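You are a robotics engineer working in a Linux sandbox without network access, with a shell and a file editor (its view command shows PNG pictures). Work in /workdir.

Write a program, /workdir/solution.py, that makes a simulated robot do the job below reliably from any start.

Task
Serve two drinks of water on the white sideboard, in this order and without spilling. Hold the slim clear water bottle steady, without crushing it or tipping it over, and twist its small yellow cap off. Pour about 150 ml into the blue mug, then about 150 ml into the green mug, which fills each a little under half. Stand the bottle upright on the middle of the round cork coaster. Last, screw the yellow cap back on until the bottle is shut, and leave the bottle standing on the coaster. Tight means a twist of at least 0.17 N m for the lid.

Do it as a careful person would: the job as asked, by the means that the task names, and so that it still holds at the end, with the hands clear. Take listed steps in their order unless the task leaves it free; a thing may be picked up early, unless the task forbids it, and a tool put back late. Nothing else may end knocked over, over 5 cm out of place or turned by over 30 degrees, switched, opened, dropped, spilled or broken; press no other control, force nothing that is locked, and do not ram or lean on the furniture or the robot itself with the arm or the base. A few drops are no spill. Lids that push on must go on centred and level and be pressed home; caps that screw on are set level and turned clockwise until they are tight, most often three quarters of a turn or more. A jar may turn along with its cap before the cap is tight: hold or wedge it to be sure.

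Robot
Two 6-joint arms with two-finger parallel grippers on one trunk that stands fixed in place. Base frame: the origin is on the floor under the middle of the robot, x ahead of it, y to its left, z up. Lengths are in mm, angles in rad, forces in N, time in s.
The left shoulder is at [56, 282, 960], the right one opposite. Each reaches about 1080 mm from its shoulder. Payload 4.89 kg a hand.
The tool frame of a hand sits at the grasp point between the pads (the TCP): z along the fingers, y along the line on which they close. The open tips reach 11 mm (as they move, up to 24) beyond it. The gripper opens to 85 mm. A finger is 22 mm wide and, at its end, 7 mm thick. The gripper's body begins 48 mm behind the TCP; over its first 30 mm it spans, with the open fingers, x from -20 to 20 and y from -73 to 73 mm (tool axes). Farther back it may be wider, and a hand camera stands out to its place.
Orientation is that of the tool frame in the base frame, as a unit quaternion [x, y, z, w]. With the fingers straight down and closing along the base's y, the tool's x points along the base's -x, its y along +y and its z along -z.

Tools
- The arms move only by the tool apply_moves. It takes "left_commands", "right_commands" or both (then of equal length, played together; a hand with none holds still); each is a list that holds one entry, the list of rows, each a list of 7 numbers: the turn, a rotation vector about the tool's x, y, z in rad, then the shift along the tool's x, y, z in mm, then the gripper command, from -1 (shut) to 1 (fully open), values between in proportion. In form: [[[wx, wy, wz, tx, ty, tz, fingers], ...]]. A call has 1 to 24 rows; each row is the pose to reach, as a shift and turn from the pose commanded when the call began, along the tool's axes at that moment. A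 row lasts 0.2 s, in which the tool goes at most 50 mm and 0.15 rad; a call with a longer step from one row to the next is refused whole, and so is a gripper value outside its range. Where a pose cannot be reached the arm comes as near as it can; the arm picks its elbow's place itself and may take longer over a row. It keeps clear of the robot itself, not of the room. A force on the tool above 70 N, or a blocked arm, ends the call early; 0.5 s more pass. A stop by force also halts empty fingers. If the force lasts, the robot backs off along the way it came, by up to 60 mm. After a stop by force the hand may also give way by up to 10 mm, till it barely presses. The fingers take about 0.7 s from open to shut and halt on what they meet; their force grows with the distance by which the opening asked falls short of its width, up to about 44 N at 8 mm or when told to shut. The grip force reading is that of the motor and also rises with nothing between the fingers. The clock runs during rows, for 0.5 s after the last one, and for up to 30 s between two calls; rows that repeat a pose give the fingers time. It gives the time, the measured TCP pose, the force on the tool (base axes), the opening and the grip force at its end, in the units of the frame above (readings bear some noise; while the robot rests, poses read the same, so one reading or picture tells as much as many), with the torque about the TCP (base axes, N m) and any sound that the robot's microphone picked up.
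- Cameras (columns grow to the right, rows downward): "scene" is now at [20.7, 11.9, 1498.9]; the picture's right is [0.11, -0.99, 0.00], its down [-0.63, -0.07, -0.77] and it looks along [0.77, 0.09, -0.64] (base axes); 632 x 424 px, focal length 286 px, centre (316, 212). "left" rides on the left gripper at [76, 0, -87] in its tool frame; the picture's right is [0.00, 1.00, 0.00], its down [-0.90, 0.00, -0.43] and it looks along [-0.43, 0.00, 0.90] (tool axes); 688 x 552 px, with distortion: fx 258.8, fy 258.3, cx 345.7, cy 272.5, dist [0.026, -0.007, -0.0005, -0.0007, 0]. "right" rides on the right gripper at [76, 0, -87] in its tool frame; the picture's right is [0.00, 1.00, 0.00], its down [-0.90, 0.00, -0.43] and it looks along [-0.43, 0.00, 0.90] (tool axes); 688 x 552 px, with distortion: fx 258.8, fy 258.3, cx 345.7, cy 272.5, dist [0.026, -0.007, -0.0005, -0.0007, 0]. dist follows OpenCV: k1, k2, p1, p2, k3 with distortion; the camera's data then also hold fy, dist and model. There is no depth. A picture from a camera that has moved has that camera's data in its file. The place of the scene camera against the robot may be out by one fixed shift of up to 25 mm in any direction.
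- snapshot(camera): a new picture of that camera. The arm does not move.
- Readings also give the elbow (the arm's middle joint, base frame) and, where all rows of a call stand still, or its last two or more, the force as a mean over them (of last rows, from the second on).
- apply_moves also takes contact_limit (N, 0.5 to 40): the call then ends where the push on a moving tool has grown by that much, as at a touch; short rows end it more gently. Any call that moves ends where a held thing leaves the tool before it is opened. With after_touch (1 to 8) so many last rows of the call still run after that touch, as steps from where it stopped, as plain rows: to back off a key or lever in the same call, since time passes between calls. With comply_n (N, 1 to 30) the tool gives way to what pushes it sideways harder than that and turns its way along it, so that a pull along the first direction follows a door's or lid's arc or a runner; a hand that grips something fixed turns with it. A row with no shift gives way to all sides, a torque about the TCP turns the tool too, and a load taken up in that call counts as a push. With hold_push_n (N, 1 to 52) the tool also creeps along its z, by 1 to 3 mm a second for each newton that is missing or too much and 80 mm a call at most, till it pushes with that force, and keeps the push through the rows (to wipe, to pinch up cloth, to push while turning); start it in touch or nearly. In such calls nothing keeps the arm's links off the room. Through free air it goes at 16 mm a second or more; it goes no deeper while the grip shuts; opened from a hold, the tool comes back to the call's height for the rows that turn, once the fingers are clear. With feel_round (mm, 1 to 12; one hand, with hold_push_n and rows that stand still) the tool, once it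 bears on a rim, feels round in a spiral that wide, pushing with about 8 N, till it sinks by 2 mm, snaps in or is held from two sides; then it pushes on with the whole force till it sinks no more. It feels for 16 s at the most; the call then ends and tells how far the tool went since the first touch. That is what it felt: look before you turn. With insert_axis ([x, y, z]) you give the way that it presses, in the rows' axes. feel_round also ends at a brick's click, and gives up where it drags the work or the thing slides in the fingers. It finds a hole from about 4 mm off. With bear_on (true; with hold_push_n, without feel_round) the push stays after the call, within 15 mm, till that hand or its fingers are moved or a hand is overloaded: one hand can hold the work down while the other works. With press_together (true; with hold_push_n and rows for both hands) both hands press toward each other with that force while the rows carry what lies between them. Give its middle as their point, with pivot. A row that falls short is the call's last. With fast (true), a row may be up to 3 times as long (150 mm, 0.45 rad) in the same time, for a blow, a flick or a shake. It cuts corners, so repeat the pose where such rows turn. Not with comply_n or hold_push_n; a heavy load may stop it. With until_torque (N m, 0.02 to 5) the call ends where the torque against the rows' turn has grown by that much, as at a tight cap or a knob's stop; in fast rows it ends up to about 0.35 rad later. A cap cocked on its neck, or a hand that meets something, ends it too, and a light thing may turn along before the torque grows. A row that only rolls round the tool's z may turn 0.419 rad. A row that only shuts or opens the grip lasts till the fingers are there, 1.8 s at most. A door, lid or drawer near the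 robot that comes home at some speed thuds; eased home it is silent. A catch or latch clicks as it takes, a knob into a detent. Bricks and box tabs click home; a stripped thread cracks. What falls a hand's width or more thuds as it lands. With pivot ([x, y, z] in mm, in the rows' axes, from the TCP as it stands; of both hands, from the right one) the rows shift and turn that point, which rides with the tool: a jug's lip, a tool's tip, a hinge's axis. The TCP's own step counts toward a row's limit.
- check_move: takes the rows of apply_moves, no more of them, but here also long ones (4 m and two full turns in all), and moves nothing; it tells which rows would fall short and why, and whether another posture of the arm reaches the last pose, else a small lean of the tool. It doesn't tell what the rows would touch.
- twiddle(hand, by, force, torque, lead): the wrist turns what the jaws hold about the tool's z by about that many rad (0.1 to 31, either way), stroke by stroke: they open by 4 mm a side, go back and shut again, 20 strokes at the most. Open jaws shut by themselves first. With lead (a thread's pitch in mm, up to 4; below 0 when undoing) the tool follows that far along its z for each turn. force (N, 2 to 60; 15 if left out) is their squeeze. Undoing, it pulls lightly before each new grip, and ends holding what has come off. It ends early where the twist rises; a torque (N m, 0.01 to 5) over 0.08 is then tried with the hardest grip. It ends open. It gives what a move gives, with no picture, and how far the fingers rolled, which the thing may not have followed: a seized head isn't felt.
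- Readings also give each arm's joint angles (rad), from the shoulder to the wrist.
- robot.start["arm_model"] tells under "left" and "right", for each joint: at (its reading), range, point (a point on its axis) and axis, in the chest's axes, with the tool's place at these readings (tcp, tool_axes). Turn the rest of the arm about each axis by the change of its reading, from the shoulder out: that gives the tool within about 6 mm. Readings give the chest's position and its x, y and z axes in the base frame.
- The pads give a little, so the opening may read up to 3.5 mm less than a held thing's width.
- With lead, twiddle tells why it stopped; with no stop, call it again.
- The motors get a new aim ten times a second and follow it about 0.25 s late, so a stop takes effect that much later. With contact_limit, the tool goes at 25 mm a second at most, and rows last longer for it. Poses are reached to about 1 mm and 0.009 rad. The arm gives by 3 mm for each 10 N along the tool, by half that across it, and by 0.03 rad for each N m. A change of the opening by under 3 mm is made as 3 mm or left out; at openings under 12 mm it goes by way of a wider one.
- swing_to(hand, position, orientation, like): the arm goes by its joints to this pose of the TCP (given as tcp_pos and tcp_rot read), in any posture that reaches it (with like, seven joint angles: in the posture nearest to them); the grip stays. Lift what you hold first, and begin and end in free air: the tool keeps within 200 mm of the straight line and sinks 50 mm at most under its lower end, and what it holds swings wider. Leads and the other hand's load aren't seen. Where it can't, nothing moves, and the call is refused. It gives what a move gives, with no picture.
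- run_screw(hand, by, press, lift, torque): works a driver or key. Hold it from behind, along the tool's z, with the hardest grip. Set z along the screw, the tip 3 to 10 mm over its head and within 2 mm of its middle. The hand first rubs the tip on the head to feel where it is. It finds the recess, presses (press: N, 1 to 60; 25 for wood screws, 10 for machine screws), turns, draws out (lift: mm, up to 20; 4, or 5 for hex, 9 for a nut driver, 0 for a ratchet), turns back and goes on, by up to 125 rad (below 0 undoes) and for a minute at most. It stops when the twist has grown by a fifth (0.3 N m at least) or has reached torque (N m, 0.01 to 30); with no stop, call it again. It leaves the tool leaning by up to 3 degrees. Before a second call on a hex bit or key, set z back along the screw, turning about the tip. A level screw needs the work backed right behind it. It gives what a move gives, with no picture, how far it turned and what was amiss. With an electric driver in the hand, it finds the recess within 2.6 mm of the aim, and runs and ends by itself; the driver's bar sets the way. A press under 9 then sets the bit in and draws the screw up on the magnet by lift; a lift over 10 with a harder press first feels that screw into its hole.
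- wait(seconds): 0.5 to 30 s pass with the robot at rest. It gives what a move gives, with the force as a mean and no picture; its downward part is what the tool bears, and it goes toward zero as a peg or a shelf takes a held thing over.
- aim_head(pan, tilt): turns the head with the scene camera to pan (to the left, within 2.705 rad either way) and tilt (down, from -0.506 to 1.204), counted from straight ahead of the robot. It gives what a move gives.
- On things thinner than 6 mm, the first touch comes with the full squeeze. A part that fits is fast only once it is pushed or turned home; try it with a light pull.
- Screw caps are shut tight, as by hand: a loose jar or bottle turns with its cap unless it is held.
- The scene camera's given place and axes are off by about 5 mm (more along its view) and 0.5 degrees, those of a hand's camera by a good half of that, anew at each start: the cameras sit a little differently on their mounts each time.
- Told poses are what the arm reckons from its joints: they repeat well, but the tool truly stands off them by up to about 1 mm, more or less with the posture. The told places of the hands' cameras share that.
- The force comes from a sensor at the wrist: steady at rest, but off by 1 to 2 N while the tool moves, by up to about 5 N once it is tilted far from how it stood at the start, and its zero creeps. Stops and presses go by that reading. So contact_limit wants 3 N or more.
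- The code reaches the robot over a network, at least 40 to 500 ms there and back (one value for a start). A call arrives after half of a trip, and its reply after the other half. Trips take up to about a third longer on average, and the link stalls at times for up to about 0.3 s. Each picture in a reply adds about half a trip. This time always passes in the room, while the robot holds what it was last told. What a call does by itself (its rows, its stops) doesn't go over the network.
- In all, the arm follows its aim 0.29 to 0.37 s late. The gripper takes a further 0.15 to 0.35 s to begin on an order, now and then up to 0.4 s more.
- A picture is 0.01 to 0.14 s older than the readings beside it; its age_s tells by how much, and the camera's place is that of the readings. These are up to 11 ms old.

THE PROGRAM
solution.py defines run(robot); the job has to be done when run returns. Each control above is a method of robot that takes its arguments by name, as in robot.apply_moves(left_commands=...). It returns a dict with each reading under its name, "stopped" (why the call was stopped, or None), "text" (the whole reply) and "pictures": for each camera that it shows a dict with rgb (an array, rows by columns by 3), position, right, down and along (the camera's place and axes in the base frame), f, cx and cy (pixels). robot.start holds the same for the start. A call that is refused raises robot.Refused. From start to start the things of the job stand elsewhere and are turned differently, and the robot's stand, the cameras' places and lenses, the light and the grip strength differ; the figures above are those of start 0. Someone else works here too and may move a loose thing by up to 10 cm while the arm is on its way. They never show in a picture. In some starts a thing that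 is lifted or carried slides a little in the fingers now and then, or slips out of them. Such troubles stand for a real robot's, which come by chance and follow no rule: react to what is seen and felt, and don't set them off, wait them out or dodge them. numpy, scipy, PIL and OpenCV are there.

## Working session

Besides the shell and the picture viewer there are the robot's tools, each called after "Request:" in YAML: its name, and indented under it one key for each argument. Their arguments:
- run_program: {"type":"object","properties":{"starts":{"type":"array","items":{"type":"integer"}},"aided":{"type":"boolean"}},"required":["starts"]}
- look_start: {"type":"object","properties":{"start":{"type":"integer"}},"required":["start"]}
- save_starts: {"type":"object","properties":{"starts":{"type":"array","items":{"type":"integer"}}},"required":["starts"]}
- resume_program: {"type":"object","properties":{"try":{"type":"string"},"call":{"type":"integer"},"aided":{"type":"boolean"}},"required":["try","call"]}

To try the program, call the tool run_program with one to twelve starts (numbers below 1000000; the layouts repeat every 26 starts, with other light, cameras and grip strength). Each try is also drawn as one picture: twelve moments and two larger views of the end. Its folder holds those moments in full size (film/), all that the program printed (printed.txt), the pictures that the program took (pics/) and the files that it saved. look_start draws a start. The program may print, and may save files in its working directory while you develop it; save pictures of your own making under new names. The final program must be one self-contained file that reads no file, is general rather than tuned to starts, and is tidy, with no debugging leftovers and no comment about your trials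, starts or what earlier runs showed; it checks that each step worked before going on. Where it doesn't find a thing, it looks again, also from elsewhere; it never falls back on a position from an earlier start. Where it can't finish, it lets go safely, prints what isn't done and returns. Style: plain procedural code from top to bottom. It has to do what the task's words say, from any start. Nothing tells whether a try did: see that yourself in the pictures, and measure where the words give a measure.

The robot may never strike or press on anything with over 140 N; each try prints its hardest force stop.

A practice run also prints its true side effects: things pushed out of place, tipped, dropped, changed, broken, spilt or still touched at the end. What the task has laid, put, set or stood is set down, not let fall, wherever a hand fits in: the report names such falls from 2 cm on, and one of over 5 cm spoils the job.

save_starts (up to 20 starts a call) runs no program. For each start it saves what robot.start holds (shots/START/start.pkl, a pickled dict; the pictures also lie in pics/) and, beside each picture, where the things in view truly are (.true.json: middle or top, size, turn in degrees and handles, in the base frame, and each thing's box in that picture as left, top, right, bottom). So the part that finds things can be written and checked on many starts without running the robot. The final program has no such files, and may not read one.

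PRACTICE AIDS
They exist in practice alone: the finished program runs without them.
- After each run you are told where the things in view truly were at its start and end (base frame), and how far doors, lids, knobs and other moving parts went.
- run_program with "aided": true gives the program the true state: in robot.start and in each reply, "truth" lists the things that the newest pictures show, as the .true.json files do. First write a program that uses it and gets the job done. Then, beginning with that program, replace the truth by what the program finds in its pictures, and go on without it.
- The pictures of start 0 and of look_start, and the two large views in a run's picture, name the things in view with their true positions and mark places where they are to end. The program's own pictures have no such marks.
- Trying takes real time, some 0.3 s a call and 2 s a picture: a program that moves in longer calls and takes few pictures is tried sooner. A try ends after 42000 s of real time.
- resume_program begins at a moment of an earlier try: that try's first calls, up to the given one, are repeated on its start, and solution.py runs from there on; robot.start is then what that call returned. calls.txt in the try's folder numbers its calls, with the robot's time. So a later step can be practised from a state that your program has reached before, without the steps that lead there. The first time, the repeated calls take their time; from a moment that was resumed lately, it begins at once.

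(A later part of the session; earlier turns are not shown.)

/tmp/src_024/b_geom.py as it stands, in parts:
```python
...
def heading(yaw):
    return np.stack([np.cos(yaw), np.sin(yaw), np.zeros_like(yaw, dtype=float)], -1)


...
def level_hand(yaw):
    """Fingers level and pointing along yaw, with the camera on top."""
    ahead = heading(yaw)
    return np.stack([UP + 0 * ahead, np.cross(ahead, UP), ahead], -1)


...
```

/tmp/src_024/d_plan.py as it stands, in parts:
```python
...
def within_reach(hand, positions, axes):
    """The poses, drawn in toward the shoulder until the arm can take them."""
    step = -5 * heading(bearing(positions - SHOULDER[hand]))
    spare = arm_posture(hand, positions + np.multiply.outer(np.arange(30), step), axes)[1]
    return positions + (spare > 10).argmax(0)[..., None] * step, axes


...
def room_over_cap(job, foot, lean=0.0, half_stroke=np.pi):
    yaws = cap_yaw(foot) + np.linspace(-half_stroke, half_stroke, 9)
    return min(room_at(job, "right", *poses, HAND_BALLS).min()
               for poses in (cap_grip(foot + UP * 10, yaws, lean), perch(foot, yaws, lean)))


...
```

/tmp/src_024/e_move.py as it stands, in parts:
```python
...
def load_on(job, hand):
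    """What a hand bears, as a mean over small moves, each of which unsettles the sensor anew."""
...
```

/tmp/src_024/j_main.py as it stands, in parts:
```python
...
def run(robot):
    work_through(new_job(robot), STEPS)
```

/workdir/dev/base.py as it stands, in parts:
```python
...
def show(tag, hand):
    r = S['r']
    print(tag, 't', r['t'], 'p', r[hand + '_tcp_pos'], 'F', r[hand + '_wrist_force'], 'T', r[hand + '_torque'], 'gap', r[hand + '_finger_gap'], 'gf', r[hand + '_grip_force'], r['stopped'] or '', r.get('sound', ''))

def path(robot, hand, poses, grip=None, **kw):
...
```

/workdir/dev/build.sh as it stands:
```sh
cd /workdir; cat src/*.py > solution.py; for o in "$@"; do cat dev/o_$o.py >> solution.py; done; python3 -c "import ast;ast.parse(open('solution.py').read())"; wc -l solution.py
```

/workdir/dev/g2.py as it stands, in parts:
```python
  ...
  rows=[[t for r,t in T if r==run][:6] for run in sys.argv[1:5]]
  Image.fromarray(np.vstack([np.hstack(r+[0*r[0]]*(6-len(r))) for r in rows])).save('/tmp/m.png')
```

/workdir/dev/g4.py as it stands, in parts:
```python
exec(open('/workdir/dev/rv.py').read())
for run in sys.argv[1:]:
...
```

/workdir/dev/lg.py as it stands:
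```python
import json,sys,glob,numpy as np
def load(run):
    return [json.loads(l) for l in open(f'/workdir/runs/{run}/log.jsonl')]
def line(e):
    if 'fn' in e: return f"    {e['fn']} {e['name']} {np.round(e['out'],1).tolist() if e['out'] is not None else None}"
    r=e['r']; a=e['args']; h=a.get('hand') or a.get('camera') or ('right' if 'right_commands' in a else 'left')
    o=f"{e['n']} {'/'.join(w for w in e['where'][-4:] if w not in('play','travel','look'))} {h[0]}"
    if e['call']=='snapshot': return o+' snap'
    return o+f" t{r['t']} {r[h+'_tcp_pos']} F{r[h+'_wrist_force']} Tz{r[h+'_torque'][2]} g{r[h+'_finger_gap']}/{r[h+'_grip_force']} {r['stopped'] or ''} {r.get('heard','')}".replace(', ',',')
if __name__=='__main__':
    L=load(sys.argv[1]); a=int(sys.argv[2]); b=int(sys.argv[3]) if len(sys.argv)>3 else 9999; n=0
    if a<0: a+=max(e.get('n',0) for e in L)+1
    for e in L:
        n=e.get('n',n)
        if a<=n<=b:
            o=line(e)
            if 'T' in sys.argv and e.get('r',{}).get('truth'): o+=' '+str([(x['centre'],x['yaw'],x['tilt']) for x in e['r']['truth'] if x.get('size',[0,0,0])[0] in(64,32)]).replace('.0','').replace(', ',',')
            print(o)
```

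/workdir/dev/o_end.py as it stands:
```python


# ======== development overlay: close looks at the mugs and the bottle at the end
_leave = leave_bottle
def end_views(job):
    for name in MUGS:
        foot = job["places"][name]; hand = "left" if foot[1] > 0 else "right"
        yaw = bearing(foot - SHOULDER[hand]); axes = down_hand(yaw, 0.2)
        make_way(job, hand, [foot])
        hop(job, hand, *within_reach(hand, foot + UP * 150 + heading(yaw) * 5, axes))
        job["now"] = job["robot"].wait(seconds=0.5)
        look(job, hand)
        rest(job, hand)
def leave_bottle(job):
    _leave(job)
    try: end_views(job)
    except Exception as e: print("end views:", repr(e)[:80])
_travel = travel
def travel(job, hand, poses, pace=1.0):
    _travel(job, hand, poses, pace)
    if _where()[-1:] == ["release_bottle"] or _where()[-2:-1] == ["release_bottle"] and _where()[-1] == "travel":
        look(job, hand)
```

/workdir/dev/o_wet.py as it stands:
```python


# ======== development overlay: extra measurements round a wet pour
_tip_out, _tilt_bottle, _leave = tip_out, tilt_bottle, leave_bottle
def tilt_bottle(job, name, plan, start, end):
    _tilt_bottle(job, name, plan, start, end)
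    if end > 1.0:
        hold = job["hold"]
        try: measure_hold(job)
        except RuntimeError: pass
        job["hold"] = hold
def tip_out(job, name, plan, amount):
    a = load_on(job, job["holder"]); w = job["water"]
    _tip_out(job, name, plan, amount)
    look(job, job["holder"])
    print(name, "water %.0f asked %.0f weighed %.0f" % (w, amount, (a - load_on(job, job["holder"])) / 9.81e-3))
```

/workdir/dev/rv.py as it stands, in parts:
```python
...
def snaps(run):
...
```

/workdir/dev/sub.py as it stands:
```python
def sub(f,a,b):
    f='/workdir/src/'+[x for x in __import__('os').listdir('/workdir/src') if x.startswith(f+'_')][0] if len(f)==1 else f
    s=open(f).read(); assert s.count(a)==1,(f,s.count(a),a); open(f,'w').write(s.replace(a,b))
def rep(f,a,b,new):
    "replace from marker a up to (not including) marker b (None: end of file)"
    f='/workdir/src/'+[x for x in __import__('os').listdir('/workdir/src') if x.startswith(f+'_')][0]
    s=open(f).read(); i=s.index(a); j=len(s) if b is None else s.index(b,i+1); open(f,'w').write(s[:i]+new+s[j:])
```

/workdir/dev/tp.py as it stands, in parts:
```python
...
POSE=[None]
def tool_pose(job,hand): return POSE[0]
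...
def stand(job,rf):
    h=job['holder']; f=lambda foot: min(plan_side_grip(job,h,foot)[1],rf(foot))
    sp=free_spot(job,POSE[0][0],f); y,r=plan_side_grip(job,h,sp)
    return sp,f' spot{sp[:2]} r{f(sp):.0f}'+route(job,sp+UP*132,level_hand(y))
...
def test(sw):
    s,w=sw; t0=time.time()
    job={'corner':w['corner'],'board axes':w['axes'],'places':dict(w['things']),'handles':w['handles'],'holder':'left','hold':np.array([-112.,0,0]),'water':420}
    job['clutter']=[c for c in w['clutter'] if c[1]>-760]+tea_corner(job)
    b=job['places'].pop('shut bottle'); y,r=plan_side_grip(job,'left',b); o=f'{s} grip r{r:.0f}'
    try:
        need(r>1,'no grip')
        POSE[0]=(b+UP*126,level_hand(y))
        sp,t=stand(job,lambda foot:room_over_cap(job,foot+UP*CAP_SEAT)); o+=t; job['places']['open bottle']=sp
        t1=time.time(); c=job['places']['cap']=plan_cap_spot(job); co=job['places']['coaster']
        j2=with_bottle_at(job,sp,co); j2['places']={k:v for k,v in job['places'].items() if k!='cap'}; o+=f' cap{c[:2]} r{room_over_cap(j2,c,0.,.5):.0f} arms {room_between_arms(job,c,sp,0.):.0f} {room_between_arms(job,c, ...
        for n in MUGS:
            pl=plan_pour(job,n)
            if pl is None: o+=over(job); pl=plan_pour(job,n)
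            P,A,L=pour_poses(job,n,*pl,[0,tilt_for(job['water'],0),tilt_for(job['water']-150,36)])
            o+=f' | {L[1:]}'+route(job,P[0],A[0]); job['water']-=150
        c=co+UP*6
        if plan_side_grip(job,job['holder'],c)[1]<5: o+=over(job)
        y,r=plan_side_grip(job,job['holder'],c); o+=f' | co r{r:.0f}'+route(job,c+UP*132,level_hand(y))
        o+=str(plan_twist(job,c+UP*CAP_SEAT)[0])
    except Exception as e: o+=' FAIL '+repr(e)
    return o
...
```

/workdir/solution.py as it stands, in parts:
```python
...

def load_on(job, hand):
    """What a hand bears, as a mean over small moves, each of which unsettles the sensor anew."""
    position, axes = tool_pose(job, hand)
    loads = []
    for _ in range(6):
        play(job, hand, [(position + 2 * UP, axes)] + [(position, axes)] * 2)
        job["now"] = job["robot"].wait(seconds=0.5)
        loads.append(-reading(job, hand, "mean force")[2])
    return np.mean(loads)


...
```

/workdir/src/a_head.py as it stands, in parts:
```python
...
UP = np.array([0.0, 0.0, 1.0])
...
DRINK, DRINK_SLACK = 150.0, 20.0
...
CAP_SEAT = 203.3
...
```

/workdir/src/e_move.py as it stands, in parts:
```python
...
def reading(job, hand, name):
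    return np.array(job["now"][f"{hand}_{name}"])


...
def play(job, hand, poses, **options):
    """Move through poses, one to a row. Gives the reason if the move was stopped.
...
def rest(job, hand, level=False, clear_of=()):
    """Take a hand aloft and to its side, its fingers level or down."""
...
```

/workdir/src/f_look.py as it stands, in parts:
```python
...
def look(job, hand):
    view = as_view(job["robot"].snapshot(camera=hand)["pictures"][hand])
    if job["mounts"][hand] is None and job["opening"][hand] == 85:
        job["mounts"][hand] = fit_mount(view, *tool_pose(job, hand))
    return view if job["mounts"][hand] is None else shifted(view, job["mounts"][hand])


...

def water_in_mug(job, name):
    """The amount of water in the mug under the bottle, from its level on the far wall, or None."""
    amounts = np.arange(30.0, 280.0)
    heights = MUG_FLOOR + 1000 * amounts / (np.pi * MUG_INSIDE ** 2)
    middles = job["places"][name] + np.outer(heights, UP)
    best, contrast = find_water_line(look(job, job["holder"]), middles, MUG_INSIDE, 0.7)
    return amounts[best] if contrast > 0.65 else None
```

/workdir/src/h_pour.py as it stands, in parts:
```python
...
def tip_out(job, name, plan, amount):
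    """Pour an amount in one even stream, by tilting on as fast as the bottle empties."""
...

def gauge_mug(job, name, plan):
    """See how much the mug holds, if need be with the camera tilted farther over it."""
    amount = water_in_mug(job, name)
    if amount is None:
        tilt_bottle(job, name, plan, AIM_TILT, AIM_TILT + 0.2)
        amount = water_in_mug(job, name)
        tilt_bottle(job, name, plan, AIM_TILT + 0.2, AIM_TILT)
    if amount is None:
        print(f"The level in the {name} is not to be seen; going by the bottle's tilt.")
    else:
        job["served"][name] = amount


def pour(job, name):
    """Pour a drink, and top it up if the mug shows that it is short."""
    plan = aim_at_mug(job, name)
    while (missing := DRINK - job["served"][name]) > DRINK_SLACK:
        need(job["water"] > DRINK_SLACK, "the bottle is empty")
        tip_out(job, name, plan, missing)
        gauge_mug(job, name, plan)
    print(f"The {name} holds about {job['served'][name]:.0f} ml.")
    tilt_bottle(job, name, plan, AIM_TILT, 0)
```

```bash
cd /workdir && cat > /tmp/e.py <<'EOF'
import sys; sys.path.insert(0,'dev')
from sub import sub,rep
sub('f','def water_in_mug(job, name):','def water_in_mug(job, name, least):')
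sub('f','np.arange(30.0, 280.0)','np.arange(max(least, 30.0), 280.0)')
sub('h','def gauge_mug(job, name, plan):','def gauge_mug(job, name, plan, least):')
s=open('src/h_pour.py').read().replace('water_in_mug(job, name)','water_in_mug(job, name, least)'); open('src/h_pour.py','w').write(s)
sub('h','''    while (missing := DRINK - job["served"][name]) > DRINK_SLACK:''','''    while (before := job["served"][name]) < DRINK - DRINK_SLACK:''')
sub('h','''        tip_out(job, name, plan, missing)
        gauge_mug(job, name, plan)''','''        tip_out(job, name, plan, DRINK - before)
        gauge_mug(job, name, plan, before + 10)''')
s=open('dev/tp.py').read()
s=s.replace("""        POSE[0]=(b+UP*126,level_hand(y))
        sp,t=stand(job,lambda foot:room_over_cap(job,foot+UP*CAP_SEAT)); o+=t;""","""        POSE[0]=(b+UP*112,level_hand(y)); rc=room_over_cap(job,b+UP*CAP_SEAT); o+=f' rc{rc:.0f}'
        sp,t=stand(job,lambda foot:room_over_cap(job,foot+UP*CAP_SEAT)) if rc<20 else (b,f' stay{b[:2]}'); o+=t;""").replace("'water':420","'water':412")
open('dev/tp.py','w').write(s)
s=open('dev/o_wet.py').read()
s+='''def load_on(job, hand):
    position, axes = tool_pose(job, hand)
    loads = []
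    for _ in range(6):
        play(job, hand, [(position + 2 * UP, axes)] + [(position, axes)] * 2)
        job["now"] = job["robot"].wait(seconds=0.5)
        loads.append(-reading(job, hand, "mean force")[2])
    return np.mean(loads)
'''
open('dev/o_wet.py','w').write(s)
EOF
python3 /tmp/e.py; timeout 500 python3 dev/tp.py 2>&1 | cut -c1-220 | head -30
```

```text
0 grip r103 rc-8 spot[694.  38.] r29[h28 r36] cap[ 760. -212.] r47 arms 131 29 t0 | [22. 15.][h28 r13] | [17. 14.][h28 r13] | co r58[h28 r18]0.0
1 grip r36 rc-113 spot[653.  51.] r31[h125 r29] cap[ 762. -254.] r17 arms 181 43 t4 | [22. 15.][h28 r13] | [17. 14.][h125 r8] | co r58[h125 r18]0.0
2 grip r72 rc-246 spot[ 791. -142.] r30[h75 r28] cap[ 717. -397.] r17 arms 93 27 t9 | [22. 15.][h125 r13] | [17. 14.][h125 r13] | co r26[h28 r18]0.0
3 grip r93 rc-177 spot[675.  73.] r28[h28 r87] cap[818.  -0.] r21 arms 67 20 t7 | [22. 15.][h28 r12] | [17. 14.][h125 r13] | co r58[h28 r18]0.0
4 grip r74 rc-125 spot[721.  15.] r25[h28 r58] cap[ 728. -271.] r17 arms 150 28 t8 | [22. 15.][h28 r12] | [17. 14.][h125 r10] | co r42[h28 r10]0.0
5 grip r110 rc-217 spot[ 793. -144.] r30[h125 r18] cap[ 709. -431.] r6 arms 112 -9 t20 | [22. 15.][h28 r13] | [17. 14.][h125 r11] | co r47[h125 r11]0.0
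6 grip r70 rc-253 spot[727.  -1.] r29[h28 r72] cap[ 742. -183.] r32 arms 51 27 t1 | [22. 15.][h28 r13] | [17. 14.][h28 r13] | co r35[h28 r18]0.3
7 grip r102 rc-280 spot[711.  21.] r31[h75 r23] cap[ 731. -324.] r19 arms 206 34 t8 | [22. 15.][h125 r8] | [17. 14.][h125 r13] | co r58[h28 r18]0.0
8 grip r21 rc-163 spot[ 807. -195.] r27[h75 r25] cap[ 675. -392.] r17 arms 64 18 t7 | [22. 15.][h75 r13] | [17. 14.][h125 r13] | co r31[h28 r18]0.0
9 grip r139 rc-92 spot[698.  40.] r29[h28 r89] cap[ 820. -230.] r26 arms 173 49 t2 | [22. 15.][h28 r13] | [17. 14.][h125 r13] | co r46[h28 r18]0.0
10 grip r43 rc-311 spot[ 792. -141.] r29[h75 r28] cap[ 637. -408.] r16 arms 82 30 t9 | [22. 15.][h75 r13] | [17. 14.][h125 r13] | co r31[h28 r18]0.0
11 grip r115 rc-213 spot[673.  64.] r32[h28 r43] cap[ 671. -386.] r17 arms 314 11 t8 | [22. 15.][h28 r13] | [17. 14.][h28 r13] | co r58[h125 r18]0.0
12 grip r32 rc-138 spot[724.  -9.] r27[h28 r27] cap[ 599. -432.] r28 arms 299 -51 t17 | [22. 15.][h28 r13] | [17. 14.][h125 r13] OVER spot[ 671. -335.] r29[h28 r18] | co r34[h28 r18]0.0
13 grip r15 rc-297 spot[747. -59.] r31[h125 r30] cap[716.  73.] r11 arms -47 -86 t24 | [22. 15.][h75 r13] | [17. 14.][h28 r13] | co r58[h125 r18]0.0
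14 grip r11 rc-166 spot[718.   5.] r26[h75 r29] cap[ 685. -384.] r18 arms 223 25 t4 | [22. 15.][h125 r13] | [17. 14.][h125 r9] | co r21[h28 r13]0.0
15 grip r156 rc-297 spot[745. -99.] r28[h125 r29] cap[ 723. -401.] r19 arms 138 28 t7 | [22. 15.][h28 r13] | [17. 14.][h75 r8] | co r31[h75 r18]0.0
16 grip r99 rc-157 spot[ 818. -265.] r40[h125 r24] cap[ 715. -386.] r16 arms 14 73 t7 | [22. 15.][h125 r13] | [17. 14.][h125 r13] | co r35[h28 r18]0.0
17 grip r63 rc-230 spot[690.  40.] r28[h28 r23] cap[ 772. -163.] r31 arms 95 37 t1 | [22. 15.][h28 r13] | [17. 14.][h125 r11] | co r18[h28 r11]0.4
18 grip r73 rc12 spot[658.  91.] r32[h28 r50] cap[ 701. -378.] r28 arms 336 30 t1 | [22. 15.][h28 r13] | [17. 14.][h28 r10] | co r32[h125 r10]0.0
19 grip r113 rc-24 spot[704.  28.] r32[h28 r48] cap[ 730. -247.] r32 arms 144 30 t0 | [22. 15.][h28 r13] | [17. 14.][h125 r13] | co r58[h75 r18]0.0
20 grip r100 rc-120 spot[ 739. -124.] r30[h28 r15] cap[ 721. -349.] r14 arms 99 195 t10 | [22. 15.][h28 r13] | [17. 14.][h125 r13] | co r58[h125 r18]0.0
21 grip r49 rc-363 spot[ 768. -100.] r32[h28 r21] cap[ 690. -249.] r55 arms 26 123 t2 | [22. 15.][h28 r13] | [17. 14.][h28 r13] | co r58[h28 r18]0.0
22 grip r32 rc-256 spot[ 767. -311.] r51[h75 r29] cap[ 744. -447.] r6 arms 9 95 t6 | [22. 15.][h125 r13] | [17. 14.][h125 r11] | co r32[h28 r11]0.0
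23 grip r126 rc-137 spot[691.  47.] r29[h28 r26] cap[ 669. -463.] r18 arms 373 15 t8 | [22. 15.][h28 r11] | [17. 14.][h125 r11] OVER spot[ 733. -179.] r30[h28 r18] | co r32[h28 r19]0.0
24 grip r54 rc-45 spot[ 701. -102.] r27[h125 r29] cap[ 695. -388.] r6 arms 126 -8 t19 | [22. 15.][h125 r9] | [17. 14.][h125 r13] | co r58[h28 r18]0.0
25 grip r116 rc-261 spot[ 785. -144.] r25[h75 r21] cap[ 632. -460.] r9 arms 113 -15 t11 | [22. 15.][h28 r13] OVER spot[ 677. -163.] r30[h28 r18] | [17. 14.][h28 r11] | co r47[h28 r11]0.0
```

```bash
cd /workdir && python3 - <<'EOF'
s=open('dev/o_end.py').read()
s=s.replace('''        look(job, hand)
        rest(job, hand)''','''        look(job, hand)
        travel(job, hand, [within_reach(hand, foot + UP * 150 + heading(yaw) * 90, axes)])
        job["now"] = job["robot"].wait(seconds=0.5)
        look(job, hand)
        rest(job, hand)''')
s=s[:s.index('_travel = travel')]
open('dev/o_end.py','w').write(s)
EOF
sh dev/build.sh wet end log
```

```text
1606 solution.py
```

Request:
run_program:
  starts: [188,194,207,195]

```text
start 188: the program ran to its end; ended at 489 s after 275 calls; force stops 0; side effects: none; picture: runs/025_start188/film.png
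truly, at the start (base frame, mm): still water bottle middle [966.0, 192.0, 917.0], turned 92.0 degrees; mug middle [1045.0, 42.0, 858.0], turned -31.0 degrees; mug middle [768.0, -333.0, 858.0], turned -11.0 degrees; coaster middle [891.0, -117.0, 814.0], turned 82.0 degrees
truly, at the end (base frame, mm): still water bottle middle [891.0, -120.0, 923.0], turned 72.0 degrees; mug middle [1045.0, 42.0, 858.0], turned -31.0 degrees; mug middle [768.0, -333.0, 858.0], turned -11.0 degrees; coaster middle [891.0, -118.0, 814.0], turned 82.0 degrees; spray bottle trigger middle [986.0, -103.0, 1036.0], turned to -0.0 degrees (shut 0.0, open 20.0); lid middle [891.0, -120.0, 1027.0], turned 19.0 degrees; spray bottle middle [983.0, -140.0, 946.0], turned -95.0 degrees; lid middle [982.0, -272.0, 918.0], turned -90.0 degrees; tea tin middle [982.0, -272.0, 867.0], turned -90.0 degrees
truly, parts that move: spray bottle trigger turns from 0 (shut) to 20 (open) degrees: -0 at the start, -0 to -0 on the way, -0 at the end; top sideboard drawer slides from 0 (shut) to 338 (open) mm: 0 at the start, 0 to 0 on the way, 0 at the end; kettle lid turns from 0 (shut) to 82 (open) degrees: -0 at the start, -0 to -0 on the way, -0 at the end
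at 42 ['hold_for_opening', 'grip_afresh', 'grip_bottle'] Trouble: the fingers missed the bottle
blue mug water 413 asked 150 weighed 140
The blue mug holds about 152 ml.
green mug water 263 asked 150 weighed 138
The green mug holds about 138 ml.
end views: RuntimeError('the left hand fell short')

start 194: the program ran to its end; ended at 270 s after 146 calls; force stops 0; side effects: none; picture: runs/025_start194/film.png
truly, at the start (base frame, mm): still water bottle middle [930.0, 0.0, 923.0], turned 83.0 degrees; mug middle [798.0, -79.0, 864.0], turned 177.0 degrees; mug middle [766.0, -243.0, 864.0], turned 33.0 degrees; coaster middle [643.0, -565.0, 819.0], turned 141.0 degrees
truly, at the end (base frame, mm): still water bottle middle [790.0, -17.0, 923.0], turned 103.0 degrees; mug middle [798.0, -82.0, 864.0], turned 177.0 degrees; mug middle [766.0, -243.0, 864.0], turned 33.0 degrees; coaster middle [643.0, -565.0, 819.0], turned 141.0 degrees; lid middle [790.0, -17.0, 1026.0], turned 103.0 degrees; spray bottle trigger middle [917.0, -149.0, 1042.0], turned to -0.0 degrees (shut 0.0, open 20.0)
truly, parts that move: spray bottle trigger turns from 0 (shut) to 20 (open) degrees: -0 at the start, -0 to -0 on the way, -0 at the end
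at 42 ['open_bottle', 'hold_for_opening', 'grip_afresh'] Trouble: the bottle doesn't stand where it was put
at 62 ['carry_over', 'carry', 'plan_route'] Trouble: there is no clear way for the bottle
at 82 ['carry_over', 'carry', 'plan_route'] Trouble: there is no clear way for the bottle
at 102 ['carry_over', 'carry', 'plan_route'] Trouble: there is no clear way for the bottle
at 122 ['carry_over', 'carry', 'plan_route'] Trouble: there is no clear way for the bottle
at 142 ['carry_over', 'carry', 'plan_route'] Trouble: there is no clear way for the bottle
Not done: open the bottle, fill the blue mug, fill the green mug, stand the bottle on the coaster, screw the cap on, leave the bottle on the coaster

start 207: the program ran to its end; ended at 747 s after 367 calls; force stops 0; side effects: none; picture: runs/025_start207/film.png
truly, at the start (base frame, mm): still water bottle middle [967.0, 196.0, 934.0], turned -160.0 degrees; mug middle [698.0, -29.0, 875.0], turned 8.0 degrees; mug middle [843.0, -323.0, 875.0], turned 72.0 degrees; coaster middle [689.0, -356.0, 831.0], turned 140.0 degrees
truly, at the end (base frame, mm): still water bottle middle [676.0, -362.0, 940.0], turned 178.0 degrees; mug middle [698.0, -29.0, 875.0], turned 8.0 degrees; mug middle [843.0, -323.0, 875.0], turned 72.0 degrees; coaster middle [688.0, -357.0, 831.0], turned 140.0 degrees
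truly, parts that move: spray bottle trigger turns from 0 (shut) to 20 (open) degrees: -0 at the start, -0 to -0 on the way, -0 at the end; top sideboard drawer slides from 0 (shut) to 338 (open) mm: 0 at the start, 0 to 0 on the way, 0 at the end
at 52 ['put_cap_down', 'hop', 'travel'] Trouble: stopped in row 24 (right hand): the held thing left the tool; the commanded pose is now the measured one
blue mug water 413 asked 150 weighed 143
The blue mug holds about 147 ml.
green mug water 263 asked 150 weighed 140
The green mug holds about 135 ml.
at 213 ['close_bottle', 'set_cap_on'] Trouble: the cap has slid in the fingers
at 245 ['close_bottle'] Trouble: the cap doesn't go over the neck
at 277 ['close_bottle'] Trouble: the cap doesn't go over the neck
at 311 ['close_bottle'] Trouble: the cap doesn't go over the neck
at 338 ['close_bottle', 'set_cap_on'] Trouble: the cap has slid in the fingers
at 362 ['close_bottle', 'set_cap_on'] Trouble: the cap has slid in the fingers
Not done: screw the cap on, leave the bottle on the coaster

start 195: the program ran to its end; ended at 740 s after 383 calls; force stops 0; side effects: none; picture: runs/025_start195/film.png
truly, at the start (base frame, mm): still water bottle middle [876.0, 370.0, 926.0], turned 105.0 degrees; mug middle [711.0, 351.0, 867.0], turned -12.0 degrees; mug middle [828.0, 28.0, 867.0], turned -156.0 degrees; coaster middle [772.0, -279.0, 822.0], turned 157.0 degrees; lid middle [876.0, 370.0, 1029.0], turned 105.0 degrees
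truly, at the end (base frame, mm): still water bottle middle [773.0, -281.0, 932.0], turned -86.0 degrees; mug middle [711.0, 351.0, 867.0], turned -12.0 degrees; mug middle [828.0, 28.0, 867.0], turned -156.0 degrees; coaster middle [773.0, -279.0, 822.0], turned 151.0 degrees; lid middle [773.0, -281.0, 1035.0], turned -36.0 degrees
truly, parts that move: spray bottle trigger turns from 0 (shut) to 20 (open) degrees: -0 at the start, -0 to -0 on the way, -0 at the end; top sideboard drawer slides from 0 (shut) to 338 (open) mm: 0 at the start, 0 to 0 on the way, 0 at the end; left sideboard door turns from 0 (shut) to 108 (open) degrees: 0 at the start, 0 to 0 on the way, 0 at the end
blue mug water 413 asked 150 weighed 164
The blue mug holds about 148 ml.
at 140 ['aim_at_mug', 'carry', 'travel'] Trouble: stopped in row 5 (left hand): the held thing left the tool; the commanded pose is now the measured one
green mug water 263 asked 150 weighed 153
The green mug holds about 142 ml.
at 262 ['close_bottle', 'set_cap_on'] Trouble: the cap has slid in the fingers
```

```bash
cd /workdir; dev/l 025_start188 20 44 | grep -v "find \['\(blue\|green\|coast\)" | cut -c1-170 | head -40; echo; dev/l 025_start194 20 44 | grep -v "find \['\(blue\|green\|coast\)" | cut -c1-170 | head -50
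```

```text
20 take_bottle/reach_round_bottle/centre_on_bottle l snap
    find ['shut bottle'] [966.4, 191.3, 811.0]
21 reach_round_bottle/centre_on_bottle l t37.9 [966.7,191.2,922.8] F[-0.7,-1.7,-3.4] Tz0.26 g85.2/0.0  
22 take_bottle/grip_bottle/set_fingers l t39.7 [966.7,191.2,922.8] F[-0.7,-1.6,-3.2] Tz0.26 g66.3/0.0  
23 take_bottle/grip_bottle/set_fingers l t41.9 [966.6,191.3,923.1] F[0.0,-1.9,-3.2] Tz0.26 g60.0/2.6 STOP 3  held thing left the tool
24 take_bottle/grip_bottle/set_fingers l t42.8 [966.5,191.3,923.2] F[-0.9,-2.1,-3.1] Tz0.29 g57.9/7.9  
25 take_bottle/grip_bottle/set_fingers l t44.3 [966.3,191.2,923.2] F[0.3,-2.2,-0.6] Tz0.26 g56.4/13.7  
26 take_bottle/grip_bottle/measure_hold l snap
    find ['shut bottle'] [1.1, -0.4, -112.4]
27 hold_for_opening/water_in_bottle/measure_hold l snap
    find ['shut bottle'] [1.1, -0.4, -112.4]
    water_in_bottle [] 412.6
    free_spot [] [737.0, -6.9, 811.0]
28 rest/hop r t47.6 [579.5,-336.1,1231.4] F[1.1,0.3,0.1] Tz-0.02 g85.2/0.0  
29 carry_over/carry l t51.3 [736.6,-5.8,943.8] F[-1.0,-1.1,-8.1] Tz0.22 g56.4/13.8  
30 stand_nearby/set_bottle_down/measure_hold l snap
    find ['shut bottle'] [1.1, -0.3, -112.5]
31 set_bottle_down/settle l t52.9 [736.9,-6.8,929.4] F[-0.7,-1.4,-8.0] Tz0.23 g56.4/13.5  
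32 set_bottle_down/settle l t54.3 [735.9,-5.7,929.6] F[-0.6,-1.3,-8.3] Tz0.2 g56.4/14.0  
33 stand_nearby/set_bottle_down/lower_to_touch l t57.6 [736.0,-5.6,923.4] F[-0.5,-1.5,-7.1] Tz0.24 g56.4/13.9 STOP 12  force 
34 hold_for_opening/grip_afresh/set_fingers l t59.4 [736.0,-5.7,923.4] F[-0.4,-1.3,-4.2] Tz0.21 g70.5/0.1  
35 hold_for_opening/grip_afresh/set_fingers l t61.1 [736.0,-5.7,923.5] F[-0.8,-1.2,-4.3] Tz0.2 g85.2/0.2  
36 hold_for_opening/grip_afresh/centre_on_bottle l snap
    find ['shut bottle'] [736.4, -5.1, 810.9]
37 grip_afresh/centre_on_bottle l t62.7 [736.0,-4.6,922.2] F[-0.6,-1.3,-4.6] Tz0.22 g85.2/0.0  
38 hold_for_opening/grip_afresh/centre_on_bottle l snap
    find ['shut bottle'] [736.5, -5.4, 811.0]
39 grip_afresh/centre_on_bottle l t64.3 [737.1,-6.1,923.5] F[-0.9,-1.5,-4.4] Tz0.26 g85.2/0.1  
40 grip_afresh/grip_bottle/set_fingers l t66.1 [737.0,-6.1,923.5] F[-0.9,-1.3,-4.5] Tz0.25 g66.3/0.1  
41 grip_afresh/grip_bottle/set_fingers l t68.2 [737.0,-6.0,923.7] F[-0.4,-1.3,-4.4] Tz0.22 g60.0/0.1 STOP 3  held thing left the tool
42 grip_afresh/grip_bottle/set_fingers l t69.1 [736.9,-5.9,923.9] F[-1.2,-1.0,-3.9] Tz0.24 g54.9/27.5  
43 free_bottle_hand/release_bottle/set_fingers l t70.8 [736.8,-5.9,923.9] F[-1.0,-1.5,-4.6] Tz0.26 g85.2/0.0  
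44 free_bottle_hand/release_bottle l t72.7 [677.9,31.7,923.5] F[-0.5,-1.3,-4.3] Tz0.19 g85.2/0.1  

20 reach_round_bottle/hop l t35.8 [880.1,50.5,1068.0] F[0.1,0.0,-0.7] Tz0.11 g85.0/0.0  
21 take_bottle/reach_round_bottle/look_again l snap
22 take_bottle/reach_round_bottle/look_again r snap
    find ['shut bottle'] [930.1, 2.1, 816.3]
23 hold_for_opening/take_bottle/reach_round_bottle l t42.9 [879.8,49.5,928.0] F[1.1,0.4,-1.0] Tz-0.01 g85.0/0.0  
24 take_bottle/reach_round_bottle/centre_on_bottle l snap
    find ['shut bottle'] [931.4, 0.9, 816.9]
25 reach_round_bottle/centre_on_bottle l t45.6 [931.1,0.9,928.8] F[0.2,0.0,-0.8] Tz0.08 g85.0/0.0  
26 take_bottle/reach_round_bottle/centre_on_bottle l snap
    find ['shut bottle'] [930.7, 1.7, 816.6]
27 reach_round_bottle/centre_on_bottle l t47.3 [931.1,1.1,929.7] F[0.2,-0.3,-0.8] Tz0.11 g85.0/0.1  
28 take_bottle/grip_bottle/set_fingers l t49.3 [930.2,1.4,928.5] F[0.5,-0.1,-0.9] Tz0.09 g66.3/0.1  
29 take_bottle/grip_bottle/set_fingers l t51.8 [930.3,1.5,929.6] F[-0.3,0.3,1.6] Tz0.07 g59.7/7.7  
30 take_bottle/grip_bottle/set_fingers l t53.5 [930.0,1.7,929.6] F[-0.7,0.0,1.8] Tz0.13 g58.1/13.4  
31 take_bottle/grip_bottle/measure_hold l snap
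    find ['shut bottle'] [2.4, 0.4, -112.9]
32 hold_for_opening/water_in_bottle/measure_hold l snap
    find ['shut bottle'] [2.4, 0.4, -112.9]
    water_in_bottle [] 412.6
    free_spot [] [724.4, -3.9, 816.6]
33 carry_over/carry l t58.0 [722.6,-2.0,955.5] F[0.7,3.0,8.8] Tz0.04 g58.1/13.4  
34 stand_nearby/set_bottle_down/measure_hold l snap
    find ['shut bottle'] [-19.1, -10.2, -143.2]
35 set_bottle_down/settle l t60.0 [746.3,-5.6,958.5] F[0.9,0.6,-4.8] Tz0.0 g57.7/13.0  
36 set_bottle_down/settle l t61.4 [746.7,-5.8,966.1] F[0.6,0.6,-5.5] Tz0.01 g58.1/13.3  
37 set_bottle_down/settle l t62.8 [746.0,-5.2,966.5] F[0.5,-0.2,-5.2] Tz0.13 g57.7/13.4  
38 set_bottle_down/settle l t64.2 [745.5,-6.0,965.7] F[0.5,0.6,-5.3] Tz0.04 g57.7/13.0  
39 stand_nearby/set_bottle_down/lower_to_touch l t67.8 [746.0,-6.0,957.5] F[0.6,0.3,-2.8] Tz0.05 g57.7/12.9 STOP 15  force 
40 hold_for_opening/grip_afresh/set_fingers l t69.7 [746.1,-6.0,957.5] F[0.7,0.4,-0.7] Tz0.05 g70.6/0.0  
41 hold_for_opening/grip_afresh/set_fingers l t71.5 [745.4,-6.0,957.4] F[1.0,-0.3,-1.0] Tz0.1 g85.0/0.0  
42 hold_for_opening/grip_afresh/centre_on_bottle l snap
    find ['shut bottle'] None
43 free_bottle_hand/release_bottle/set_fingers l t73.1 [745.4,-6.0,957.4] F[1.0,-0.2,-0.9] Tz0.09 g85.0/0.1  
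44 free_bottle_hand/release_bottle l t75.2 [686.3,32.4,957.8] F[1.0,0.0,-0.9] Tz0.08 g85.0/0.1  
```

```bash
cd /workdir && dev/l 025_start207 46 60 | grep -v "find \['\(blue\|green\|coast\)" | cut -c1-170 | head -30; echo;  dev/l 025_start207 200 250 | grep -v "find \['\(blue\|green\|coast\)" | grep -v "hop\|snap"| cut -c1-170 | head -50
```

```text
46 open_bottle/take_cap_on_bottle r t83.2 [783.9,-144.8,1086.6] F[-0.1,0.1,0.6] Tz-0.01 g50.5/0.0  
47 grip_cap/settle r t84.8 [783.5,-144.7,1056.6] F[0.1,-0.2,0.7] Tz-0.01 g50.0/0.0  
48 take_cap_on_bottle/grip_cap/set_fingers r t86.6 [783.5,-144.7,1056.6] F[0.2,0.1,0.8] Tz-0.01 g36.5/0.1  
49 take_cap_on_bottle/grip_cap/set_fingers r t89.0 [783.6,-144.8,1056.7] F[0.3,0.4,0.5] Tz0.01 g31.5/18.6  
50 work_through/open_bottle r t121.1 [783.3,-144.3,1065.0] F[0.3,0.2,-0.2] Tz-0.02 g31.5/31.1 it has come off its thread and is still held 
51 work_through/open_bottle/lift_cap_off r t122.8 [783.3,-144.0,1090.2] F[0.2,0.1,0.0] Tz-0.04 g31.5/19.1  
    plan_twist [] [0.0, 1.5]
    free_spot [] None
    free_spot [] None
    free_spot [] [632.2, -460.4, 828.3]
52 put_cap_down/hop r t139.9 [653.4,-413.3,1199.1] F[0.0,0.3,0.2] Tz0.0 g24.5/0.0 STOP 24  held thing left the tool
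53 free_cap_hand/let_go_of_cap/set_fingers r t141.6 [653.4,-413.6,1199.1] F[0.1,0.4,0.2] Tz0.0 g50.5/0.1  
54 free_cap_hand/let_go_of_cap r t143.2 [652.9,-413.5,1223.6] F[0.1,-0.1,-0.4] Tz-0.02 g50.8/0.2  
55 rest/hop r t145.1 [580.1,-474.7,1247.9] F[0.7,0.5,0.3] Tz-0.02 g85.2/0.1  
56 work_through/open_bottle/look_again l snap
57 work_through/open_bottle/look_again r snap
    find ['cap'] None
    find ['cap'] [676.8, -440.4, 828.3]
58 pour/aim_at_mug/look_again l snap
59 pour/aim_at_mug/look_again r snap
60 search_from_above/hop r t148.3 [629.0,-475.1,1198.5] F[-0.3,0.1,0.3] Tz0.0 g85.2/0.1  

202 pick_cap_up/views_from_above r t364.5 [690.0,-434.6,908.0] F[0.5,-0.4,0.2] Tz-0.02 g50.5/0.0  
    find ['cap'] [675.7, -441.4, 833.5]
204 set_cap_on/pick_cap_up r t366.8 [675.2,-441.5,888.1] F[0.5,0.0,0.7] Tz-0.01 g50.5/0.1  
205 grip_cap/settle r t368.4 [676.1,-441.5,857.4] F[0.4,-0.2,0.8] Tz-0.02 g50.5/0.4  
206 grip_cap/settle r t369.7 [676.3,-441.6,858.7] F[0.2,0.3,0.5] Tz-0.03 g50.5/0.3  
207 grip_cap/settle r t371.1 [675.3,-441.6,857.9] F[0.2,-0.3,1.1] Tz-0.01 g50.5/0.3  
208 pick_cap_up/grip_cap/set_fingers r t372.9 [675.3,-441.7,858.0] F[0.5,-0.1,0.8] Tz0.0 g36.5/0.1  
209 pick_cap_up/grip_cap/set_fingers r t374.8 [675.3,-441.8,858.0] F[0.3,0.0,0.7] Tz0.01 g30.8/20.6  
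    find ['cap'] [674.3, -441.9, 833.5]
    find ['cap'] [683.1, -339.7, 1092.4]
    plan_twist [] [0.0, 1.5]
    free_spot [] [827.8, -163.5, 828.3]
215 free_cap_hand/put_cap_down/lower_to_touch r t392.1 [828.5,-162.8,853.2] F[0.2,0.5,1.4] Tz-0.02 g30.8/20.3 STOP 18  force 
216 put_cap_down/let_go_of_cap/set_fingers r t394.0 [828.4,-162.8,853.2] F[0.2,0.3,0.7] Tz-0.02 g50.0/0.1  
217 put_cap_down/let_go_of_cap r t395.6 [828.5,-162.7,878.1] F[0.1,0.0,-0.3] Tz-0.04 g50.0/0.2  
    plan_twist [] [0.0, 1.5]
    find ['cap'] [827.6, -162.9, 828.3]
223 sight_neck/views_from_above r t409.9 [685.4,-341.1,1116.6] F[0.5,0.1,0.0] Tz-0.02 g50.0/0.0  
224 sight_neck/views_from_above r t411.0 [684.1,-341.2,1116.8] F[0.8,0.2,0.3] Tz-0.04 g50.0/0.0  
229 pick_cap_up/views_from_above r t420.9 [838.3,-151.6,908.2] F[0.4,0.3,0.6] Tz-0.02 g50.0/0.1  
    find ['cap'] [828.7, -162.6, 832.9]
231 set_cap_on/pick_cap_up r t423.2 [829.3,-162.8,887.5] F[0.3,0.4,0.5] Tz0.0 g50.0/0.0  
232 grip_cap/settle r t424.7 [828.6,-162.8,857.2] F[0.2,0.3,0.3] Tz-0.02 g50.0/0.1  
233 pick_cap_up/grip_cap/set_fingers r t426.5 [828.6,-162.8,857.2] F[0.2,0.6,0.6] Tz-0.01 g36.0/0.0  
234 pick_cap_up/grip_cap/set_fingers r t428.9 [828.6,-162.8,857.2] F[0.2,0.6,0.6] Tz-0.01 g30.8/18.4  
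    find ['cap'] [827.2, -163.3, 832.9]
    find ['cap'] [674.4, -343.8, 1092.4]
238 close_bottle/set_cap_on r t435.8 [675.7,-359.5,1076.1] F[0.0,0.3,3.3] Tz-0.02 g30.8/18.7  
239 set_cap_on/settle r t437.2 [675.8,-359.3,1076.1] F[0.1,0.1,5.3] Tz-0.01 g30.8/18.3  
240 set_cap_on/settle r t438.6 [675.8,-359.3,1076.1] F[0.0,0.1,7.3] Tz0.0 g30.8/18.1  
241 set_cap_on/settle r t439.9 [675.5,-359.3,1076.0] F[0.5,0.2,7.3] Tz-0.02 g30.8/18.0  
242 set_cap_on/settle r t441.3 [675.8,-360.0,1076.0] F[-0.1,0.9,10.3] Tz-0.01 g30.8/19.0  
243 close_bottle/set_cap_on/lower_to_touch r t442.5 [675.8,-359.7,1076.1] F[0.2,0.3,1.7] Tz-0.01 g30.8/18.5 STOP 3  force 
244 close_bottle/set_cap_on/press_down r t444.8 [675.4,-359.9,1076.0] F[0.3,0.2,6.7] Tz-0.03 g30.8/19.0  
245 close_bottle/set_cap_on/press_down r t461.8 [673.0,-359.5,1076.3] F[1.8,-0.4,8.4] Tz-0.01 g30.8/18.2  
    plan_twist [] [0.0, 1.5]
```

```bash
cd /workdir && cat > dev/show.py <<'EOF'
# show.py cols scale RUN:n[:x0,y0,x1,y1] ...  -> /tmp/m.png
exec(open('/workdir/dev/rv.py').read())
cols,size=int(sys.argv[1]),int(sys.argv[2]); T=[]; C={}
for a in sys.argv[3:]:
    p=a.split(':'); run=p[0] or run
    if run not in C: C[run]={e['n']:e for e in snaps(run)}
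    im=Image.open(C[run][int(p[1])]['file']).convert('RGB')
    if len(p)>2: im=im.crop([int(x) for x in p[2].split(',')])
    im=np.array(im.resize((size,int(size*im.height/im.width)),Image.BICUBIC)).astype(float); im=np.clip(im*220/np.percentile(im,97),0,255).astype('uint8')
    cv2.putText(im,run[-3:]+':'+p[1],(4,16),0,.5,(255,0,0),1); T.append(im)
h=max(t.shape[0] for t in T); T=[np.pad(t,((0,h-t.shape[0]),(0,0),(0,0))) for t in T]; T+=[0*T[0]]*(-len(T)%cols)
Image.fromarray(np.vstack([np.hstack(T[i:i+cols]) for i in range(0,len(T),cols)])).save('/tmp/m.png')
EOF
python3 dev/show.py 3 520 025_start194:32 :34 :42 025_start207:201:245,150,445,310 :203:245,150,445,310 :210:245,240,445,400 | head
```

```text
(no output)
```

View /tmp/m.png

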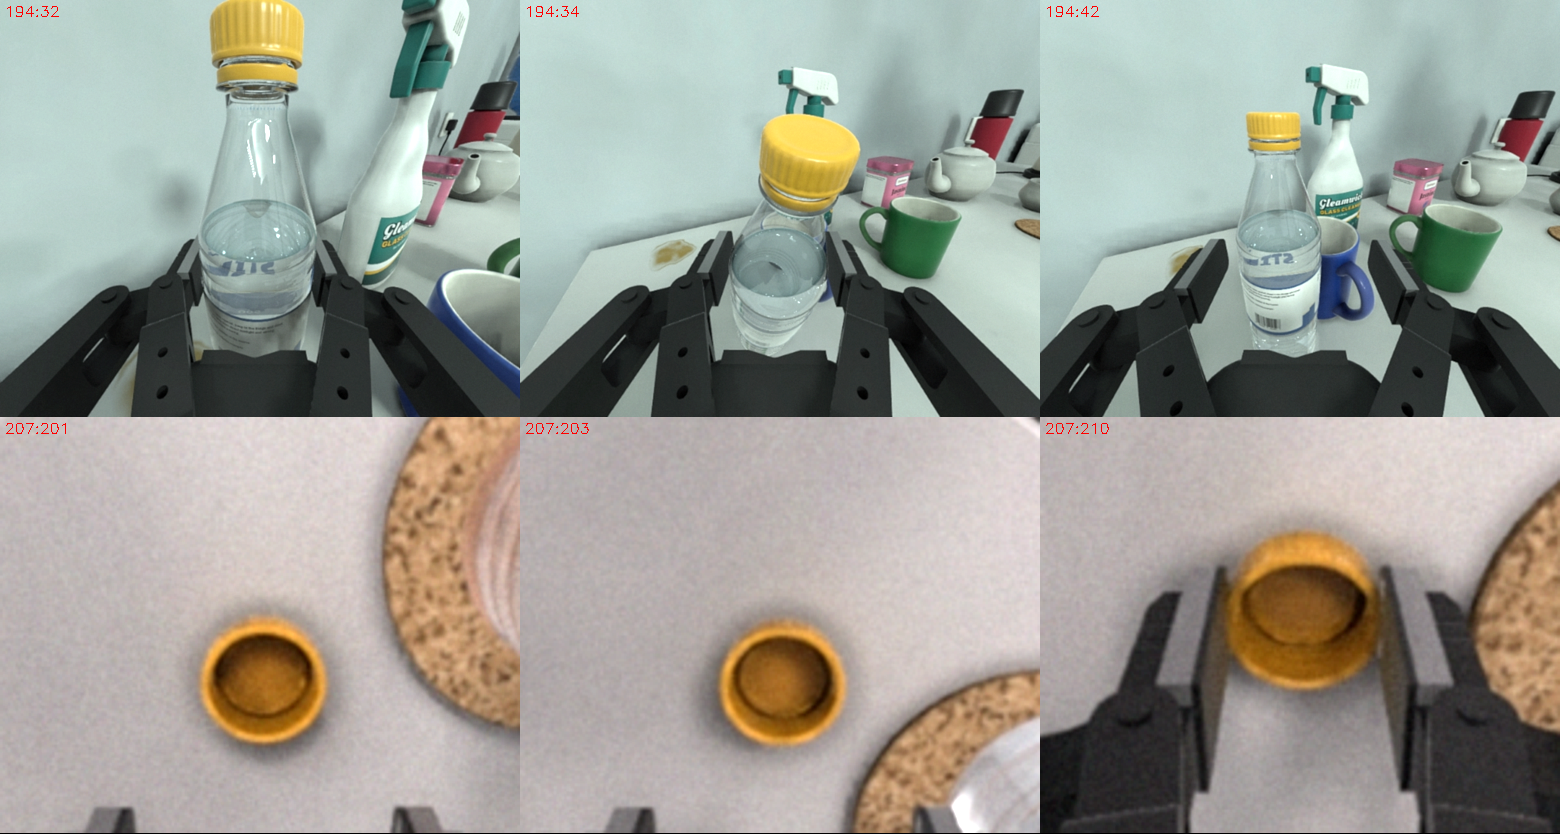

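```bash
cd /workdir
dev/l 025_start195 136 150 | grep -v "find \['\(blue\|green\|coast\)" | cut -c1-170 | head -30; cat > /tmp/s.py <<'EOF'
exec(open('/workdir/dev/rv.py').read())
out=[]
for run in sorted(os.listdir('runs')):
    if run<'016': continue
    try: L=[e for e in load(run) if 'call' in e]
    except: continue
    cur=[]
    for e in L:
        if e['where'][-3:-1]==['grip_bottle','set_fingers']:
            h=list(e['args'])[0].split('_')[0]; o=e['job']['opening'][h]
            if o<60: cur.append((o,e['r'][h+'_finger_gap'],e['r'][h+'_grip_force'],bool(e['r']['stopped'])))
        elif cur and e['call']!='snapshot':
            out.append((run,cur,(e['r'][h+'_finger_gap'],e['r'][h+'_grip_force']))); cur=[]
A=np.array([c[1:] for _,cur,_ in out for c in cur if c[0]==57]); B=np.array([c[1:] for _,cur,_ in out for c in cur if c[0]==54])
for X in (A,B): print(len(X),np.percentile(X[:,0],[0,5,50,95,100]),np.percentile(X[:,1],[0,5,50,95,100]),X[:,2].sum())
for r,cur,nx in out:
    if cur[-1][0]==57 or any(c[2]>17 for c in cur): print(r,cur,nx)
EOF
python3 /tmp/s.py | cut -c1-200 | head -40
```

```text
136 grip_afresh/grip_bottle/set_fingers l t273.0 [861.8,419.5,930.9] F[0.0,3.7,5.1] Tz-0.5 g66.3/0.1  
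137 grip_afresh/grip_bottle/set_fingers l t274.9 [861.8,419.6,931.0] F[0.1,4.8,5.4] Tz-0.56 g58.8/5.0  
138 grip_afresh/grip_bottle/set_fingers l t276.4 [861.7,419.7,931.0] F[-0.6,4.3,5.0] Tz-0.49 g56.4/11.9  
139 grip_afresh/grip_bottle/measure_hold l snap
    find ['open bottle'] [0.0, -0.9, -112.0]
    plan_pour ['green mug'] [-0.4, 1.0]
140 aim_at_mug/carry l t278.8 [862.6,397.5,1006.4] F[0.6,4.7,6.5] Tz-0.61 g54.3/0.7 STOP 5  held thing left the tool
141 free_bottle_hand/release_bottle/set_fingers l t280.7 [863.0,396.5,1006.7] F[0.4,3.7,5.9] Tz-0.51 g85.3/0.1  
142 free_bottle_hand/release_bottle l t282.6 [800.9,429.5,1006.9] F[0.3,4.3,5.8] Tz-0.59 g85.3/0.2  
143 rest/hop l t285.5 [640.1,329.8,1238.9] F[1.0,3.2,4.9] Tz-0.51 g85.3/0.1  
144 work_through/free_bottle_hand/release_bottle/rest l t289.2 [580.5,269.9,1238.9] F[-0.1,1.2,2.0] Tz-0.09 g85.3/0.0  
145 pour/aim_at_mug/look_again l snap
146 pour/aim_at_mug/look_again r snap
147 take_bottle/reach_round_bottle/look_again l snap
148 take_bottle/reach_round_bottle/look_again r snap
149 hold_firmly/take_bottle/reach_round_bottle/rest l t294.5 [639.6,329.7,1239.0] F[0.8,1.9,5.2] Tz-0.31 g85.3/0.1  
150 reach_round_bottle/hop l t297.2 [806.8,446.0,1071.7] F[-0.5,2.7,5.4] Tz-0.33 g85.3/0.0  
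158 [54.9 58.  59.1 61.1 67. ] [ 0.   0.2  6.8 11.7 27.5] 22.0
86 [55.5 55.5 57.  57.6 58.1] [ 5.9  9.2 12.9 15.9 16.4] 1.0
016_start56 [(57, 58.8, 9.7, False)] (58.8, 9.5)
016_start56 [(57, 58.8, 9.3, False)] (58.8, 9.3)
016_start64 [(57, 61.2, 0.2, True), (57, 58.4, 9.1, False)] (58.4, 8.2)
016_start69 [(57, 59.2, 8.7, False)] (59.2, 8.0)
016_start69 [(57, 59.2, 8.9, False)] (59.2, 8.4)
016_start75 [(57, 60.0, 8.7, False)] (59.5, 7.4)
016_start75 [(57, 59.5, 8.1, False)] (59.5, 7.7)
016_start77 [(57, 59.8, 9.9, False)] (59.8, 9.3)
016_start77 [(57, 59.8, 9.7, False)] (59.8, 10.0)
017_start101 [(57, 58.8, 9.7, False)] (58.8, 9.2)
017_start101 [(57, 58.8, 9.9, False)] (58.8, 9.5)
017_start103 [(57, 59.1, 11.9, False)] (59.1, 12.0)
017_start103 [(57, 59.6, 10.6, False)] (59.1, 10.1)
017_start103 [(57, 59.1, 11.3, False)] (59.1, 10.8)
017_start103 [(57, 59.1, 11.8, False)] (85.1, 0.0)
017_start103 [(57, 59.1, 11.1, False)] (59.1, 10.1)
017_start109 [(57, 58.9, 8.1, False)] (58.9, 8.9)
017_start111 [(57, 59.8, 8.1, False)] (59.8, 8.5)
017_start111 [(57, 59.8, 8.4, False)] (59.8, 7.8)
017_start112 [(57, 59.6, 9.2, False)] (59.6, 9.1)
017_start112 [(57, 59.2, 10.2, False)] (59.2, 10.3)
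017_start112 [(57, 59.6, 9.9, False)] (59.6, 9.8)
017_start113 [(57, 59.6, 8.1, False)] (59.6, 7.5)
019_start103 [(57, 59.1, 11.7, False)] (59.1, 11.0)
019_start103 [(57, 58.8, 12.1, False)] (58.8, 12.2)
019_start109 [(57, 58.9, 8.6, False)] (58.3, 7.3)
019_start69 [(57, 59.2, 8.7, False)] (59.2, 8.1)
020_start103 [(57, 59.6, 11.1, False)] (59.1, 10.8)
020_start103 [(57, 59.1, 11.9, False)] (59.1, 11.7)
020_start103 [(57, 58.8, 11.9, False)] (58.8, 10.5)
020_start103 [(57, 59.1, 10.1, False)] (85.1, 0.1)
020_start103 [(57, 59.6, 11.2, False)] (59.6, 10.9)
020_start111 [(57, 59.8, 8.4, False)] (59.8, 7.9)
020_start111 [(57, 59.8, 8.1, False)] (59.8, 7.9)
020_start48 [(57, 60.8, 3.8, True), (57, 58.8, 8.6, False)] (58.8, 8.3)
020_start48 [(57, 61.2, 12.9, True), (57, 58.8, 10.6, False)] (58.8, 9.2)
021_start109 [(57, 59.2, 11.5, False)] (59.2, 11.8)
021_start111 [(57, 59.8, 8.4, False)] (59.8, 8.1)
```

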